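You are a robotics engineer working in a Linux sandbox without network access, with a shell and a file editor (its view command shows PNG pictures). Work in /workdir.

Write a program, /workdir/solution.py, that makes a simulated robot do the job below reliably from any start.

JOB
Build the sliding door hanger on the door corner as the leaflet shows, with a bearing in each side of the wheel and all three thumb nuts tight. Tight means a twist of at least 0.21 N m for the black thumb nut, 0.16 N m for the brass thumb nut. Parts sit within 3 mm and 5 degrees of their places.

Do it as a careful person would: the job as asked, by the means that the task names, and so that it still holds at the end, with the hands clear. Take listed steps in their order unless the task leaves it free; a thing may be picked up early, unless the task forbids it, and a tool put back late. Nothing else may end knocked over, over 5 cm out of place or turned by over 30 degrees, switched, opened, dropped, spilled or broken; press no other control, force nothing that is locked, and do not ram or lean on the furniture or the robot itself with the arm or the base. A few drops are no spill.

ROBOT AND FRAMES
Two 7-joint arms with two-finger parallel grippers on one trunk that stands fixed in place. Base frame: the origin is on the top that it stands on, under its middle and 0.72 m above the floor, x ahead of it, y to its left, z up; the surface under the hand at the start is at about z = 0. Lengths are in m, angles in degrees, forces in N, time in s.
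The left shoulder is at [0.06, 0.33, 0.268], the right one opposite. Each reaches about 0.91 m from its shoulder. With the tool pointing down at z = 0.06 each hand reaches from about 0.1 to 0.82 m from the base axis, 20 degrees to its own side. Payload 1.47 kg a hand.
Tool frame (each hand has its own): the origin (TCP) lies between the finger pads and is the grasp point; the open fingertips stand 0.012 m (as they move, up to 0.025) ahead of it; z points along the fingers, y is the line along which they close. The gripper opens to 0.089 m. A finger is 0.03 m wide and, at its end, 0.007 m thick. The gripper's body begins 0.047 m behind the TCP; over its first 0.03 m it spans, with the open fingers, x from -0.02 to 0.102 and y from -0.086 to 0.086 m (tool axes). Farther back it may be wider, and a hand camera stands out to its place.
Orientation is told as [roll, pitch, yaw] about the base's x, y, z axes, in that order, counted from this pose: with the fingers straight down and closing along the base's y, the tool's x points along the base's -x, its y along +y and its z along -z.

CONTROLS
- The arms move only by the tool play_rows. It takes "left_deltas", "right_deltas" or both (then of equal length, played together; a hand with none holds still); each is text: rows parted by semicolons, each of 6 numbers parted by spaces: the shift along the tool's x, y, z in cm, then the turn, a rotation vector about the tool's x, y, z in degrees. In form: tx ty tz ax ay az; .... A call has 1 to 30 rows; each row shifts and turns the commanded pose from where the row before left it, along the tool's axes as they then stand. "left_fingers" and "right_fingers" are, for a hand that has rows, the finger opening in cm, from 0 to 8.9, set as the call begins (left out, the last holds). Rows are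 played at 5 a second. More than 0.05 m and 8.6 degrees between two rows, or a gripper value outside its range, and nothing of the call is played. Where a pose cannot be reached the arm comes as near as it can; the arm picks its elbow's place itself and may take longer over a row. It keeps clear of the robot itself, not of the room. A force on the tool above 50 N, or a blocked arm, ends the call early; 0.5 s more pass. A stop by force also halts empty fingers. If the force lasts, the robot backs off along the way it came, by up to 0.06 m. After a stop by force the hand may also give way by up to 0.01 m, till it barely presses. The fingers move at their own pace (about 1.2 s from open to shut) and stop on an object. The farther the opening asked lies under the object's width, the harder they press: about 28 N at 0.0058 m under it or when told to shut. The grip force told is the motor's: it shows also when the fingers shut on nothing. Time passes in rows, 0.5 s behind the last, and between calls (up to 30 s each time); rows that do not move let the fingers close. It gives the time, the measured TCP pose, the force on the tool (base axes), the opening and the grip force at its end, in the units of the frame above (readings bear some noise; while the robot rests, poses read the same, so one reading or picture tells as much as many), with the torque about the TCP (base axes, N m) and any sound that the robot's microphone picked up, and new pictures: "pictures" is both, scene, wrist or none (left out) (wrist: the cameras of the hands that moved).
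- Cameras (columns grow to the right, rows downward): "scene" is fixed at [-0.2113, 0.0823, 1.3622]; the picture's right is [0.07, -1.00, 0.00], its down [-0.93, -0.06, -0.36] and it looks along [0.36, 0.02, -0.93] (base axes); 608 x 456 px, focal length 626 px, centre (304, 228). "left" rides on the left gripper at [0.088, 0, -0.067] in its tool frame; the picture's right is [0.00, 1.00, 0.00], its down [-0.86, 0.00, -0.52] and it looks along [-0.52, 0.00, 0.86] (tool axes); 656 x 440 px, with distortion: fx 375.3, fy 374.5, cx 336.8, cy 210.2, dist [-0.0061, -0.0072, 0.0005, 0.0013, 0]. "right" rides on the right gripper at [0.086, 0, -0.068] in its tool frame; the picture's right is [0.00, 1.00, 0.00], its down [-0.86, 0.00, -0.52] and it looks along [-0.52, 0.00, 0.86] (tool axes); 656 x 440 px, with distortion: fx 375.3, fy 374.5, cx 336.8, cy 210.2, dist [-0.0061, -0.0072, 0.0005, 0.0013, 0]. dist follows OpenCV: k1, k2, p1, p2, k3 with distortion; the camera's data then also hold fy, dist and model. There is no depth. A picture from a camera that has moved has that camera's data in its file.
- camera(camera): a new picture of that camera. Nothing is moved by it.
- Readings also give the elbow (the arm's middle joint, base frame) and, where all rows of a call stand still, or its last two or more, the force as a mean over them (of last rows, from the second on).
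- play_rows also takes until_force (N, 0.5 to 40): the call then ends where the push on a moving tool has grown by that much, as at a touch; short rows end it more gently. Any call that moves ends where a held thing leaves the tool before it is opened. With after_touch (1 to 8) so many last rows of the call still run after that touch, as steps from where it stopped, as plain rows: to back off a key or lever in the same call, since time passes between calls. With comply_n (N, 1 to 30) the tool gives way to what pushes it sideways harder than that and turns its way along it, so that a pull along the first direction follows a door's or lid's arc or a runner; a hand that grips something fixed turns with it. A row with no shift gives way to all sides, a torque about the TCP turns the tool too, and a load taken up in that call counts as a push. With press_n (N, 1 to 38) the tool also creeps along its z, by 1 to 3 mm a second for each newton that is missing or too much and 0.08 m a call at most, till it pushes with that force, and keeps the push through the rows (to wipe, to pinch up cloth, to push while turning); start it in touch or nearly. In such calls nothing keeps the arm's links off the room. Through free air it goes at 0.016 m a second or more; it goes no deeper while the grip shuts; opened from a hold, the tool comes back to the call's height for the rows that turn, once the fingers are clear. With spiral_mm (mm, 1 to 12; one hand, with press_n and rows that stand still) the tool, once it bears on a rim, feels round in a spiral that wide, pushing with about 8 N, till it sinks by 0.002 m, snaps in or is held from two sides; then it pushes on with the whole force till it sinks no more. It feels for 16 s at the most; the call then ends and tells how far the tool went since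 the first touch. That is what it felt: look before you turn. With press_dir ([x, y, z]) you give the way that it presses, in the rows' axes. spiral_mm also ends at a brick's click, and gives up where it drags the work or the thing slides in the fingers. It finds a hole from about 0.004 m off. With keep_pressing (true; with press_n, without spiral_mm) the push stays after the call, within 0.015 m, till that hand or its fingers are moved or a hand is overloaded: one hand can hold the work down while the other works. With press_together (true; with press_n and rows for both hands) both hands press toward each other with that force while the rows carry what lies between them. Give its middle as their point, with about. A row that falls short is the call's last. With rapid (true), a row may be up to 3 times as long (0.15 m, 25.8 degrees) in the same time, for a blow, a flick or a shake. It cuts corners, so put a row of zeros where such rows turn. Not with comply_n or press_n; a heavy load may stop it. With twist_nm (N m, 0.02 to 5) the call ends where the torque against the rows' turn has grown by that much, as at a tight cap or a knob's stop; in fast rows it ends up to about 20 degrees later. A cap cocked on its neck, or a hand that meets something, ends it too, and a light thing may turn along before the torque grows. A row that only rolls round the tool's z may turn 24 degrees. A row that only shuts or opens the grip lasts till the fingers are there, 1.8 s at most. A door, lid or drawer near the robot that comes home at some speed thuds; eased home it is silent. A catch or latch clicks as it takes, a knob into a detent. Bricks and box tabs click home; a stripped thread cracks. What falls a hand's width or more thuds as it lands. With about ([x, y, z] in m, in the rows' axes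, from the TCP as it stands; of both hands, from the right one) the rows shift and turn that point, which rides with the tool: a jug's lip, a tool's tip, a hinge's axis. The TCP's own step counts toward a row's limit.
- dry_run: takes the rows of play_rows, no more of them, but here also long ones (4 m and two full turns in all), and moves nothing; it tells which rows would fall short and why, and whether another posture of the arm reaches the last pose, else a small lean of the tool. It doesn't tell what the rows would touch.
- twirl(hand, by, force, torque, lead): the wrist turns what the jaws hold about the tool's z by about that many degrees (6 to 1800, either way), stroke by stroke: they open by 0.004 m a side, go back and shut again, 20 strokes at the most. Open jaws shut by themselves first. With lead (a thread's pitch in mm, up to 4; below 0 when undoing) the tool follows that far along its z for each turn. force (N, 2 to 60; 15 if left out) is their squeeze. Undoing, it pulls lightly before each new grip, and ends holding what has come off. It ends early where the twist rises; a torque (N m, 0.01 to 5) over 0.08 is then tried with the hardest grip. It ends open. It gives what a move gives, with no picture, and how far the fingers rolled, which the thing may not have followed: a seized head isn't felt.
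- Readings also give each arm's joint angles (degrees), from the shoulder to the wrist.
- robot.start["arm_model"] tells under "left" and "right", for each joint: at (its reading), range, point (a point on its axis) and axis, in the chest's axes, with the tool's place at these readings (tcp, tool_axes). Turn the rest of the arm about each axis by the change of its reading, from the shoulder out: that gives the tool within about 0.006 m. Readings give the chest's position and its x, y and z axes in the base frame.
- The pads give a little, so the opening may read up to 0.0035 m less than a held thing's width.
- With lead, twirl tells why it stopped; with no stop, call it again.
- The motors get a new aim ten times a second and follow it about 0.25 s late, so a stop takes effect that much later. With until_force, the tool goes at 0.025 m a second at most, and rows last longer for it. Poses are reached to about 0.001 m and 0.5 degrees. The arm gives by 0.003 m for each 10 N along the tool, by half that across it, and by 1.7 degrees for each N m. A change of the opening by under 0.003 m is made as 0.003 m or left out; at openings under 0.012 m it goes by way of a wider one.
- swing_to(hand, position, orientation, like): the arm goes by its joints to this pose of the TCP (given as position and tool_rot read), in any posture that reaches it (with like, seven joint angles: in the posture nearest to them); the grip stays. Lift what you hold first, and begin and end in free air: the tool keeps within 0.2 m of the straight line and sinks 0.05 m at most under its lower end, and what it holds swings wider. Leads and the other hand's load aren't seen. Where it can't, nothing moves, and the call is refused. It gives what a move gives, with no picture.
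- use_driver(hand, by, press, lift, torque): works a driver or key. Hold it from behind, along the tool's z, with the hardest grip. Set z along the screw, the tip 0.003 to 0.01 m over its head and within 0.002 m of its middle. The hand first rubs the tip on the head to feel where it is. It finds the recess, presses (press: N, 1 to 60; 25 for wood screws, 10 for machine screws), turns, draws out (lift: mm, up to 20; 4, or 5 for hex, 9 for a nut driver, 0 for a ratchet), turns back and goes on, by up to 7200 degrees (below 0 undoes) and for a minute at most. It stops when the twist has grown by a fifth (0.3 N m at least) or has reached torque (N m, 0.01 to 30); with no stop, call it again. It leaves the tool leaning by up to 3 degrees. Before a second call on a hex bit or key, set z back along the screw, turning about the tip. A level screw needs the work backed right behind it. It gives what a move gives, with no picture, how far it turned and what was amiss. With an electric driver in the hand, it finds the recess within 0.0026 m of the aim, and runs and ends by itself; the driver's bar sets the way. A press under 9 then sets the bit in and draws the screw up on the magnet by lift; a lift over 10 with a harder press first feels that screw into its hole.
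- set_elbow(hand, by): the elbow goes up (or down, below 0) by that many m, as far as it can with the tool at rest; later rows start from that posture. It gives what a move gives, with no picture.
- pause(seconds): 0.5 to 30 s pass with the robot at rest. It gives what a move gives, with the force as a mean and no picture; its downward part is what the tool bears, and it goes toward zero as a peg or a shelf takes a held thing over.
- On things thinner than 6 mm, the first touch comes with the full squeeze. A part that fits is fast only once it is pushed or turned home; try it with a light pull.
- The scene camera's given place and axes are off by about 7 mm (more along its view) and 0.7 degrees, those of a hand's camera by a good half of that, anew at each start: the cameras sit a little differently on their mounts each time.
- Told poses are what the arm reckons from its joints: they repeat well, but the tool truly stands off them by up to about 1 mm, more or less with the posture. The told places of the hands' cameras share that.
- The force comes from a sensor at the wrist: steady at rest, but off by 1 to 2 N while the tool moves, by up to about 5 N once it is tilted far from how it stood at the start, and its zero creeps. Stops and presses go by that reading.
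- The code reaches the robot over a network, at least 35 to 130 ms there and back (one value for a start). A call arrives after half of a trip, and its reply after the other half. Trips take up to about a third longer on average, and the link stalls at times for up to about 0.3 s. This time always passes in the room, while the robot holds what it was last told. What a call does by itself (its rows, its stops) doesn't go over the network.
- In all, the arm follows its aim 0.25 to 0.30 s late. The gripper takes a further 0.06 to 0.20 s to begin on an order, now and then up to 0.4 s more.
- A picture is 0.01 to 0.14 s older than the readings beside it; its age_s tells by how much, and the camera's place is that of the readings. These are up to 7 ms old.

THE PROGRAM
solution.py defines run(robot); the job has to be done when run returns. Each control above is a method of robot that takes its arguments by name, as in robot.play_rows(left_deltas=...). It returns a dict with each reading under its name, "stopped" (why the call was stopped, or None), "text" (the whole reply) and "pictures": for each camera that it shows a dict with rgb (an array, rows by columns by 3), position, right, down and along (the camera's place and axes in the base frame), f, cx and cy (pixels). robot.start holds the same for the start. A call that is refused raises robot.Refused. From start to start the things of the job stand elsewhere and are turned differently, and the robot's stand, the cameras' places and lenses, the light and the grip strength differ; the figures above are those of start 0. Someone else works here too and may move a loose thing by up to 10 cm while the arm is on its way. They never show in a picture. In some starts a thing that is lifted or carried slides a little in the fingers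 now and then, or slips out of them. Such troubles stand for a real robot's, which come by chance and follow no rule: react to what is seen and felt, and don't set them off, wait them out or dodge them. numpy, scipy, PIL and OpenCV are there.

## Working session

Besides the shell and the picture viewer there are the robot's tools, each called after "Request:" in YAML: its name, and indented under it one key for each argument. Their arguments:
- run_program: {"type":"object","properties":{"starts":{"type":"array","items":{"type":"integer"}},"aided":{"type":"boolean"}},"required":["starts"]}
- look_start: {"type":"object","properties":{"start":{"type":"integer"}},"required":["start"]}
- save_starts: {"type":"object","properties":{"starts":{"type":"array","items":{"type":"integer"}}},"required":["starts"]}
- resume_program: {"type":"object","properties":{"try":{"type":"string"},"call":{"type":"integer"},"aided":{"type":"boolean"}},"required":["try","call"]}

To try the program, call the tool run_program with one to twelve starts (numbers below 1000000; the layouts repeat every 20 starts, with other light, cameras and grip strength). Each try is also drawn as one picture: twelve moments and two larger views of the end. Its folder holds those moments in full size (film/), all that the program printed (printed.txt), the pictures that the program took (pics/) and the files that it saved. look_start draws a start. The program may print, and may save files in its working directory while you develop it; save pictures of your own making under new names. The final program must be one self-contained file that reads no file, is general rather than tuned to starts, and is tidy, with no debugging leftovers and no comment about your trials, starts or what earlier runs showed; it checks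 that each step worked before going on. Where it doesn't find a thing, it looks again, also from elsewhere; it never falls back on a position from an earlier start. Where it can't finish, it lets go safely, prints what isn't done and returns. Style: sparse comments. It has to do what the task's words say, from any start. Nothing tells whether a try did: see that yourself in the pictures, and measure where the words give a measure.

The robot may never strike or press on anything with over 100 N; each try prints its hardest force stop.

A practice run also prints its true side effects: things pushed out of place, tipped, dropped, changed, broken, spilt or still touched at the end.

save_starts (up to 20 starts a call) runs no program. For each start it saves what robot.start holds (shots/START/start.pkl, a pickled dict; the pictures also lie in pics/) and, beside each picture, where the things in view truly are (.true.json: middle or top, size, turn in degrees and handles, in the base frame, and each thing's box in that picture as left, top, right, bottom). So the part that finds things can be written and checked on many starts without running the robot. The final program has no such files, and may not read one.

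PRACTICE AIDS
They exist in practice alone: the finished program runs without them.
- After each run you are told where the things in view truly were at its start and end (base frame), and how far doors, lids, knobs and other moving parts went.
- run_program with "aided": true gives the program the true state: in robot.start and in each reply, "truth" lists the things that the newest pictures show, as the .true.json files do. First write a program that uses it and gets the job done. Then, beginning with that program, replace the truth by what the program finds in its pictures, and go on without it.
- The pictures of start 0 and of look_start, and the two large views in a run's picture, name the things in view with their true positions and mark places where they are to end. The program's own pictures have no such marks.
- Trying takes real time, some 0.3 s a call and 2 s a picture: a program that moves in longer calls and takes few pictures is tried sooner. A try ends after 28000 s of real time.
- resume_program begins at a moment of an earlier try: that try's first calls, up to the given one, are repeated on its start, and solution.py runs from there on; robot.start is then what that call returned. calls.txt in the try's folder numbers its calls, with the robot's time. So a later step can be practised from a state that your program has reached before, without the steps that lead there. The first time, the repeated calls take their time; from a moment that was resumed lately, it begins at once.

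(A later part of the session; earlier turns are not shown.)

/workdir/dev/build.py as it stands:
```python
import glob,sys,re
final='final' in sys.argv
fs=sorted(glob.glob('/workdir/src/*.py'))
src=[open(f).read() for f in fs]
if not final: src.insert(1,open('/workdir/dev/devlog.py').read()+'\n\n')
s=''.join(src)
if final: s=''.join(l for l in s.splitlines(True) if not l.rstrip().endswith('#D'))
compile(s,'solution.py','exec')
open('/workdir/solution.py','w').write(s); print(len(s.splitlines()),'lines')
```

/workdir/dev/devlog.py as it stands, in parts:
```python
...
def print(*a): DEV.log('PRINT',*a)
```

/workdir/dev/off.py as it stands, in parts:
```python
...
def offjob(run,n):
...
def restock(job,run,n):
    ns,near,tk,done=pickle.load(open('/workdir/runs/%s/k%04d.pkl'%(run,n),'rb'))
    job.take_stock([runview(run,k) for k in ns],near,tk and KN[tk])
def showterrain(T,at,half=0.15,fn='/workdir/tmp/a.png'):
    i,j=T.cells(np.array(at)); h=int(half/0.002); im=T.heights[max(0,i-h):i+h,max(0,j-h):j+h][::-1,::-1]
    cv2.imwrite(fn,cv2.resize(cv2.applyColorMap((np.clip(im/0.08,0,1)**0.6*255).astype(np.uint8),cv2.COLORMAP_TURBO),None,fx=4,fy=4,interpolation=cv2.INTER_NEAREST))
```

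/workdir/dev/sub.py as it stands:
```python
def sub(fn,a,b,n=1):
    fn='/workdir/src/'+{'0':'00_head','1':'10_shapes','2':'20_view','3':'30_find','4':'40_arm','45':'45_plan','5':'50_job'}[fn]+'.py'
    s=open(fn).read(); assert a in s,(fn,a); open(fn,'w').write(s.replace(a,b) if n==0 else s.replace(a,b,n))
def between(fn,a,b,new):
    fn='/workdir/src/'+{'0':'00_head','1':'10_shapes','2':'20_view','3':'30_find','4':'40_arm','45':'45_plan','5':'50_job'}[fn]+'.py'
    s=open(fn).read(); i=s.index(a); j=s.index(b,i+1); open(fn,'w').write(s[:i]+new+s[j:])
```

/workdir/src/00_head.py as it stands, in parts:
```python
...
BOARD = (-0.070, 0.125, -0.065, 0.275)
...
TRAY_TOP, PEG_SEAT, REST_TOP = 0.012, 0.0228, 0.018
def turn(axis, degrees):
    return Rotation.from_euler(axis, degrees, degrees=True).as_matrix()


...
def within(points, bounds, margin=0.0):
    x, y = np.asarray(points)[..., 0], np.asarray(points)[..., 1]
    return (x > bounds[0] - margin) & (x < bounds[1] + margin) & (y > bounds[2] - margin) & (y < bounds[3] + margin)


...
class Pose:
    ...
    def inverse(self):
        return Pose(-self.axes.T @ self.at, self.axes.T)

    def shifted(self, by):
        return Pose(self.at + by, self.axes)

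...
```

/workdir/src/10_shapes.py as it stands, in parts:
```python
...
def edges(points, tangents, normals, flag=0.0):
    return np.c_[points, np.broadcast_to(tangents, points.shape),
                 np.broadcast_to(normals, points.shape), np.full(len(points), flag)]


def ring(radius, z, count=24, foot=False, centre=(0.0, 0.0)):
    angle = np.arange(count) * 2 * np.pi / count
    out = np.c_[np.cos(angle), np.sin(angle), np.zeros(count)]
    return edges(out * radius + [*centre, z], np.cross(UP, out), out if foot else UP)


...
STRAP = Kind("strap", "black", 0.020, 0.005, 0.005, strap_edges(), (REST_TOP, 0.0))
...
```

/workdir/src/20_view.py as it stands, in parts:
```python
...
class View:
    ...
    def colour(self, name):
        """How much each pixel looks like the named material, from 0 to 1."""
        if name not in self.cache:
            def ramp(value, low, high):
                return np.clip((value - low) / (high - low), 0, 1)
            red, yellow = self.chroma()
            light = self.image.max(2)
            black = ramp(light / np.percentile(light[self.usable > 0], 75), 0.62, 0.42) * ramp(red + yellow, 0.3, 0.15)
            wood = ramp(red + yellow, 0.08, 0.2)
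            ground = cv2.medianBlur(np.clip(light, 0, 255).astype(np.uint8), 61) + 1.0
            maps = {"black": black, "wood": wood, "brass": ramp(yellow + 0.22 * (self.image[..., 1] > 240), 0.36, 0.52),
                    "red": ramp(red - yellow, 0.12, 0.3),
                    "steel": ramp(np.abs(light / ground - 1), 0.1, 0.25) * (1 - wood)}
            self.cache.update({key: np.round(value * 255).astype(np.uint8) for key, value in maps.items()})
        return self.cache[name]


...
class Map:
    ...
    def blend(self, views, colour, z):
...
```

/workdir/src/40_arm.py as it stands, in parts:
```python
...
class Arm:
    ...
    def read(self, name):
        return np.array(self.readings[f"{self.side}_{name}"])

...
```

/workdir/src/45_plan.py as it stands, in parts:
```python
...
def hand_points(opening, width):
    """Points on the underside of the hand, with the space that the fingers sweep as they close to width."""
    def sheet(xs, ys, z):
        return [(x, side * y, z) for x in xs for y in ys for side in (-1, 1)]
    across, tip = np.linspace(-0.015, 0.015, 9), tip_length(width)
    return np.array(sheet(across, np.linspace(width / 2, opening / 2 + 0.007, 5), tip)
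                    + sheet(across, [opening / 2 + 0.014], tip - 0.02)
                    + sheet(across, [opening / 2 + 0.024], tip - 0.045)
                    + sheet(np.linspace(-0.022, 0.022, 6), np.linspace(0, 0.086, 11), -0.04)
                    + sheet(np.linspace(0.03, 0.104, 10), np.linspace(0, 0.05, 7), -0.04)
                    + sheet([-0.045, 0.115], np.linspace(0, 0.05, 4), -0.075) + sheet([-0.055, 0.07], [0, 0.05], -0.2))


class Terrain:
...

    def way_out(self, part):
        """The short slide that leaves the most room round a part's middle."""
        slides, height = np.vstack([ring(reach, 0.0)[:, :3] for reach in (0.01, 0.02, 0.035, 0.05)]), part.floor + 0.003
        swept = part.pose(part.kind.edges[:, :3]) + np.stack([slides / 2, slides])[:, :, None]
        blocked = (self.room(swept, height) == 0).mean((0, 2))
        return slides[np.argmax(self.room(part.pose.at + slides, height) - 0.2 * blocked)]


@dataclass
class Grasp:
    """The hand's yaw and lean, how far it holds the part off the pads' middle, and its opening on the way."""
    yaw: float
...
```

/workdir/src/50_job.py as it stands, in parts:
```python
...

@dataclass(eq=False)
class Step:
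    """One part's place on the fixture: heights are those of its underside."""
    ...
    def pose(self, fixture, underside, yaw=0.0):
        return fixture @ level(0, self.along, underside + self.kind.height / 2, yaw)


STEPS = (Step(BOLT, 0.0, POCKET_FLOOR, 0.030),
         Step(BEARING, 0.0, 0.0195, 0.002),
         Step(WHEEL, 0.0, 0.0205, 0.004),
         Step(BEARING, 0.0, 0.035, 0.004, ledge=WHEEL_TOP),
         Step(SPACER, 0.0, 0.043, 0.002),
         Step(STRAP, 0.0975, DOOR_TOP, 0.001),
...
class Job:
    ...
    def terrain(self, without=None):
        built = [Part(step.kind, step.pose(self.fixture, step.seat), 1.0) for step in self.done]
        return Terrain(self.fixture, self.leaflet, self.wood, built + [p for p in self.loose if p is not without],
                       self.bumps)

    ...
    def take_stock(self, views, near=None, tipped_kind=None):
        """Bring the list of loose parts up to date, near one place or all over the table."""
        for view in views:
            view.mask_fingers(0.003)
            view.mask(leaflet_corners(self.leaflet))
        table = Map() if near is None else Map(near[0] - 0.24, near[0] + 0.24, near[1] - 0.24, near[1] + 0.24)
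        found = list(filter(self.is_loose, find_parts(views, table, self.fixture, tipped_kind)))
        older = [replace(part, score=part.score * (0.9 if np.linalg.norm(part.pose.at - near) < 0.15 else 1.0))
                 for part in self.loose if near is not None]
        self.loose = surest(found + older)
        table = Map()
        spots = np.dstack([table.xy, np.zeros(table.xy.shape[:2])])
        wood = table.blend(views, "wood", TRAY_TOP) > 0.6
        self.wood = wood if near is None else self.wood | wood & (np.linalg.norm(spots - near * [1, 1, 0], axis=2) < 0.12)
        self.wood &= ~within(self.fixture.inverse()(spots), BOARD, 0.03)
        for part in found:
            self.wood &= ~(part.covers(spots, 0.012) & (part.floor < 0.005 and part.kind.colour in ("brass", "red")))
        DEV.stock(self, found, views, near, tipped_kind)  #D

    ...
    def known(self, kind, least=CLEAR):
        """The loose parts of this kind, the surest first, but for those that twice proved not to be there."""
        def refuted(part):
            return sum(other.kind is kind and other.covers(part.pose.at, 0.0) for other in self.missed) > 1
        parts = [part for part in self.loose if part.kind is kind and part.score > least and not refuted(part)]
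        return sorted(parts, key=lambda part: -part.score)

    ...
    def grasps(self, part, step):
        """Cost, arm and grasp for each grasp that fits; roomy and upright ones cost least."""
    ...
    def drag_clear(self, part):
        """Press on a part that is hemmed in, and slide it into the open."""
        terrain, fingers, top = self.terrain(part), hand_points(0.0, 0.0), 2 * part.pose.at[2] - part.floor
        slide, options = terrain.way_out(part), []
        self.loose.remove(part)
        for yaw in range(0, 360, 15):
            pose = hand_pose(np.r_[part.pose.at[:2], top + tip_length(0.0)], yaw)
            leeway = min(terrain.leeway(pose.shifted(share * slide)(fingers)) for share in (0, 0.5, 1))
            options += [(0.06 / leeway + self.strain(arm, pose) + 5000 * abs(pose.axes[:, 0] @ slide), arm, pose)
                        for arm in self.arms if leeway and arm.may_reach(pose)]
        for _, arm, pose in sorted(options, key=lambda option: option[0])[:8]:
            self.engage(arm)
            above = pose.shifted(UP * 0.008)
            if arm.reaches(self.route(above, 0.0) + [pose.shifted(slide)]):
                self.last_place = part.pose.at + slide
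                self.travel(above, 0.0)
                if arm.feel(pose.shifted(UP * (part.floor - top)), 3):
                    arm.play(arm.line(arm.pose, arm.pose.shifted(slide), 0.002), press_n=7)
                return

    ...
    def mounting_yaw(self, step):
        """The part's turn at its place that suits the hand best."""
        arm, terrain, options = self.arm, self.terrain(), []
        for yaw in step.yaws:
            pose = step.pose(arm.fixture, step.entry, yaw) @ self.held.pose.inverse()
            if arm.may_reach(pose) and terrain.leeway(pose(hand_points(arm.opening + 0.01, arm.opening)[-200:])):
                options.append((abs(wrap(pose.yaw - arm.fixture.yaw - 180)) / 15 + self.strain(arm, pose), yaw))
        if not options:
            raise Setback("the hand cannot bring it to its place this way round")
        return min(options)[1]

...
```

View /workdir/tmp/a.png

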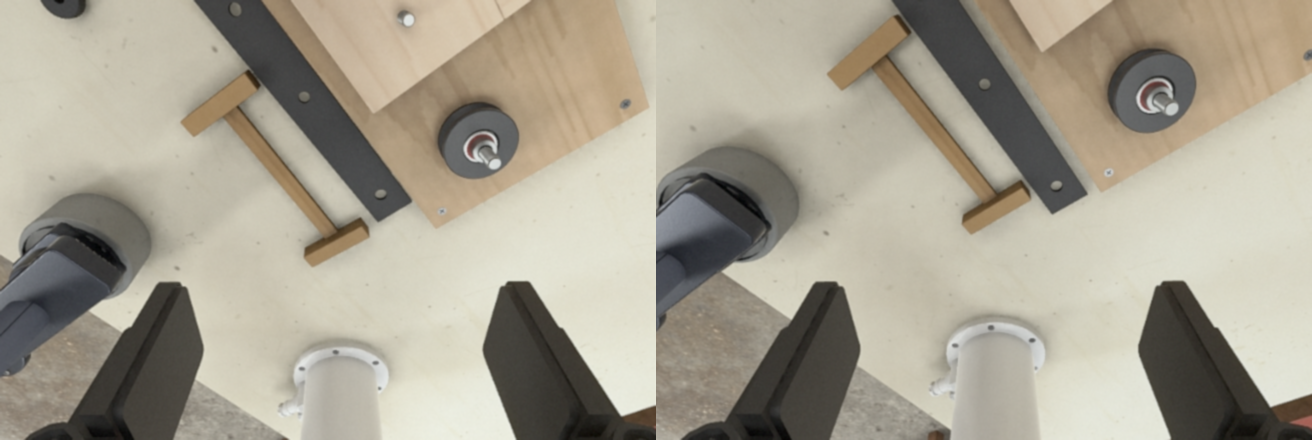

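```bash
cd /workdir; cat > tmp/e.py <<'E'
exec(open('/workdir/dev/sub.py').read())
sub('45','''                    + sheet(across, [opening / 2 + 0.014], tip - 0.02)
''','''                    + sheet(across, [opening / 2 + 0.0105], tip - 0.01)
                    + sheet(across, [opening / 2 + 0.0125], tip - 0.016)
                    + sheet(across, [opening / 2 + 0.014], tip - 0.02)
''')
between('45','    def way_out(self, part):','@dataclass\nclass Grasp','''    def way_out(self, part):
        """The shortest free slide that leaves room for the fingers round a part's middle."""
        ways, height = ring(1.0, 0.0)[:, :3] @ turn("z", part.pose.yaw).T, part.floor + 0.003
        slides = np.vstack([ways * reach for reach in (0.01, 0.02, 0.035, 0.05, 0.08, 0.11, 0.14)])
        swept = part.pose(part.kind.edges[:, :3]) + np.linspace(slides / 6, slides, 6)[:, :, None]
        room = np.minimum(self.room(part.pose.at + slides, height), part.kind.radius + 0.025)
        blocked = (self.room(swept, height) == 0).mean(2).max(0)
        return slides[np.argmax(room - 0.1 * blocked - 0.05 * np.linalg.norm(slides, axis=1))]


''')
sub('5','arm.pose.shifted(slide), 0.002), press_n=7)','arm.pose.shifted(slide), 0.003), press_n=7)')
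E
python tmp/e.py; grep -n "\[-200:\]" src/50_job.py; ls runs/032_start169/k*; cat > tmp/w.py <<'E'
exec(open('/workdir/dev/off.py').read())
run='032_start169'
for n in (9,21,47,89):
    job=offjob(run,5); restock(job,run,n); job.searches_left=0
    p=job.known(STRAP)[0]; T=job.terrain(p)
    print(n,p.pose.at,p.pose.yaw,p.score,len(list(job.grasps(p,STEPS[5]))),T.way_out(p)*1e3, len(hand_points(.04,.04)))
showterrain(T,p.pose.at,0.22)
E
python tmp/w.py
```

```text
423:            if arm.may_reach(pose) and terrain.leeway(pose(hand_points(arm.opening + 0.01, arm.opening)[-200:])):
runs/032_start169/k0009.pkl
runs/032_start169/k0021.pkl
runs/032_start169/k0035.pkl
runs/032_start169/k0047.pkl
runs/032_start169/k0061.pkl
runs/032_start169/k0077.pkl
runs/032_start169/k0089.pkl
runs/032_start169/k0103.pkl
runs/032_start169/k0117.pkl
runs/032_start169/k0129.pkl
runs/032_start169/k0141.pkl
runs/032_start169/k0153.pkl
runs/032_start169/k0167.pkl
runs/032_start169/k0179.pkl
9 [ 0.26 -0.03  0.  ] -0.5013808307521828 0.6825583803239785 0 [-35.05 135.54   0.  ] 458
21 [ 0.21 -0.06  0.02] 6.695617389247474 0.6580538917700549 27 [9.93 1.17 0.  ] 458
47 [ 0.25 -0.07  0.  ] -0.5492777645897746 0.716993830589324 0 [7.14 7.   0.  ] 458
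89 [ 0.25 -0.1   0.  ] -0.577590880492167 0.6948663332215034 0 [  -1.41 -139.99    0.  ] 458
```

View /workdir/tmp/a.png

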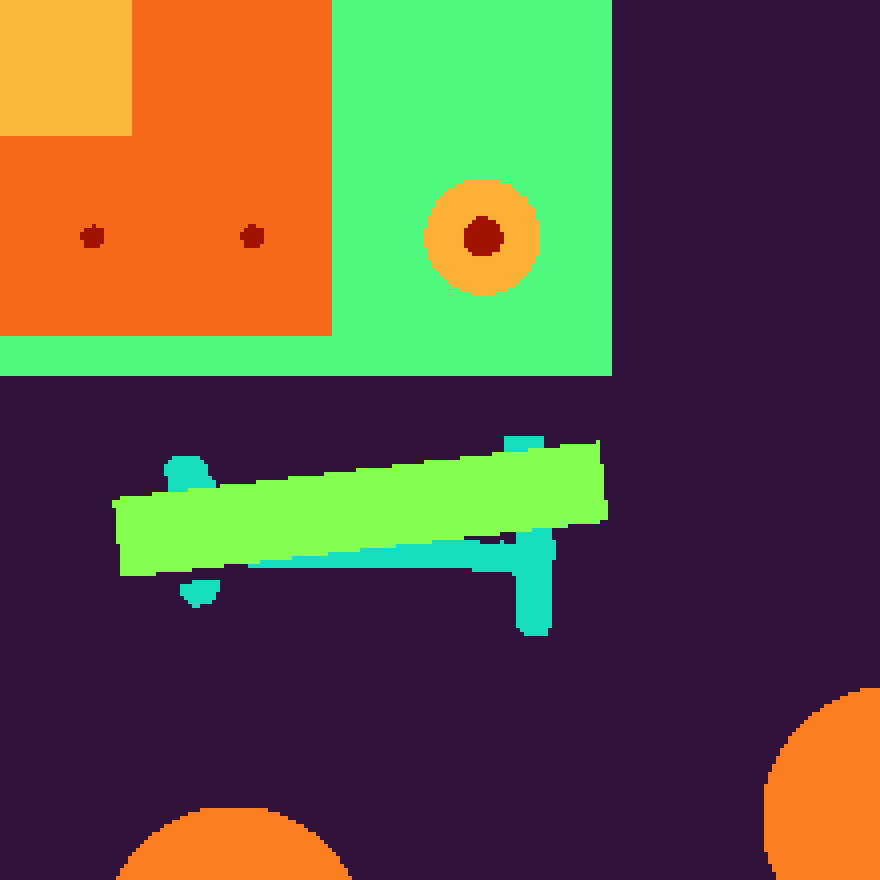

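```bash
cd /workdir; cat > tmp/e.py <<'E'
exec(open('/workdir/dev/sub.py').read())
sub('45','''        swept = part.pose(part.kind.edges[:, :3]) + np.linspace(slides / 6, slides, 6)[:, :, None]
''','''        core = part.kind.edges[:, :3] - np.clip(part.kind.edges[:, :3], -0.003, 0.003)
        swept = part.pose(core) + np.linspace(slides / 6, slides, 6)[:, :, None]
''')
sub('45','''.mean(2).max(0)
        return slides[np.argmax(room - 0.1 * blocked''','''.mean((0, 2))
        return slides[np.argmax(room - 0.8 * blocked''')
sub('5','''        wood = table.blend(views, "wood", TRAY_TOP) > 0.6
        self.wood = wood if near is None else self.wood | wood & (np.linalg.norm(spots - near * [1, 1, 0], axis=2) < 0.12)
        self.wood &= ~within(self.fixture.inverse()(spots), BOARD, 0.03)
''','''        wood = table.blend(views, "wood", TRAY_TOP) > 0.6
        if near is not None:
            seen = (table.blend(views, "any", TRAY_TOP) > 0.9) & (np.linalg.norm(table.xy - near[:2], axis=2) < 0.15)
            wood = np.where(seen, wood, self.wood)
        self.wood = wood & ~within(self.fixture.inverse()(spots), BOARD, 0.03)
''')
sub('2','''                    "red": ramp(red - yellow, 0.12, 0.3),
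''','''                    "red": ramp(red - yellow, 0.12, 0.3), "any": np.ones_like(light),
''')
sub('5','''        arm, terrain, options = self.arm, self.terrain(), []
        for yaw in step.yaws:''','''        arm, terrain, options = self.arm, self.terrain(), []
        hand = hand_points(arm.opening + 0.01, arm.opening)
        for yaw in step.yaws:''')
sub('5','pose(hand_points(arm.opening + 0.01, arm.opening)[-200:])','pose(hand[hand[:, 2] < -0.03])')
E
python tmp/e.py; cat > tmp/w.py <<'E'
exec(open('/workdir/dev/off.py').read())
run='032_start169'
for n in (9,21,47,89):
    job=offjob(run,5); job.loose=[p for p in job.loose if p.kind is not STRAP]; restock(job,run,n); job.searches_left=0
    p=job.known(STRAP)[0]; T=job.terrain(p)
    print(n,p.pose.at,p.pose.yaw,p.score,len(list(job.grasps(p,STEPS[5]))),T.way_out(p)*1e3)
showterrain(T,p.pose.at,0.22)
E
python tmp/w.py
```

```text
9 [ 0.26 -0.03  0.  ] -0.5013808307521828 0.6825583803239785 0 [ 4.92 -8.7   0.  ]
21 [ 0.25 -0.08  0.  ] -180.6529631676459 0.5340889268291402 0 [  -1.6  -139.99    0.  ]
47 [ 0.25 -0.07  0.  ] -0.5492777645897746 0.716993830589324 0 [-2.5   9.68  0.  ]
89 [ 0.25 -0.1   0.  ] -0.577590880492167 0.6948663332215034 0 [  -1.41 -139.99    0.  ]
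```

```bash
cd /workdir; cat > tmp/e.py <<'E'
exec(open('/workdir/dev/sub.py').read())
sub('45','(0.01, 0.02, 0.035, 0.05, 0.08, 0.11, 0.14)','(0.01, 0.02, 0.035, 0.05, 0.08, 0.12, 0.16, 0.2)')
sub('45','- 0.05 * np.linalg.norm(slides, axis=1)','- 0.04 * np.linalg.norm(slides, axis=1)')
E
python tmp/e.py; python tmp/w.py
```

```text
9 [ 0.26 -0.03  0.  ] -0.5013808307521828 0.6825583803239785 0 [  -1.75 -199.99    0.  ]
21 [ 0.25 -0.08  0.  ] -180.6529631676459 0.5340889268291402 0 [  -1.82 -159.99    0.  ]
47 [ 0.25 -0.07  0.  ] -0.5492777645897746 0.716993830589324 0 [  -1.53 -159.99    0.  ]
89 [ 0.25 -0.1   0.  ] -0.577590880492167 0.6948663332215034 0 [  -1.21 -119.99    0.  ]
```

```bash
cd /workdir; python dev/build.py; cat dev/sum.sh
```

```text
1753 lines
#!/bin/bash
# sum.sh runprefix : one block per start
for d in /workdir/runs/$1*; do echo "== $(basename $d) $(grep DONE $d/log.txt | tail -1) pecks: $(grep ' entry ' $d/log.txt | awk '{for(i=4;i<NF;i++) if($(i+1)=="under"){n=$i; k=$4" "$5}; if(n<p||k!=q){if(p>2)printf "%s:%d ",q,p}; p=n; q=k} END{if(p>2)printf "%s:%d",q,p}')"; grep -h 'SETBACK\|spiral [^a]' $d/log.txt | grep -v ' cmd ' | sed 's/; the commanded.*//; s/stopped in row [0-9]* //' | cut -c1-${2:-110} | head -${N:-8}; done
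```

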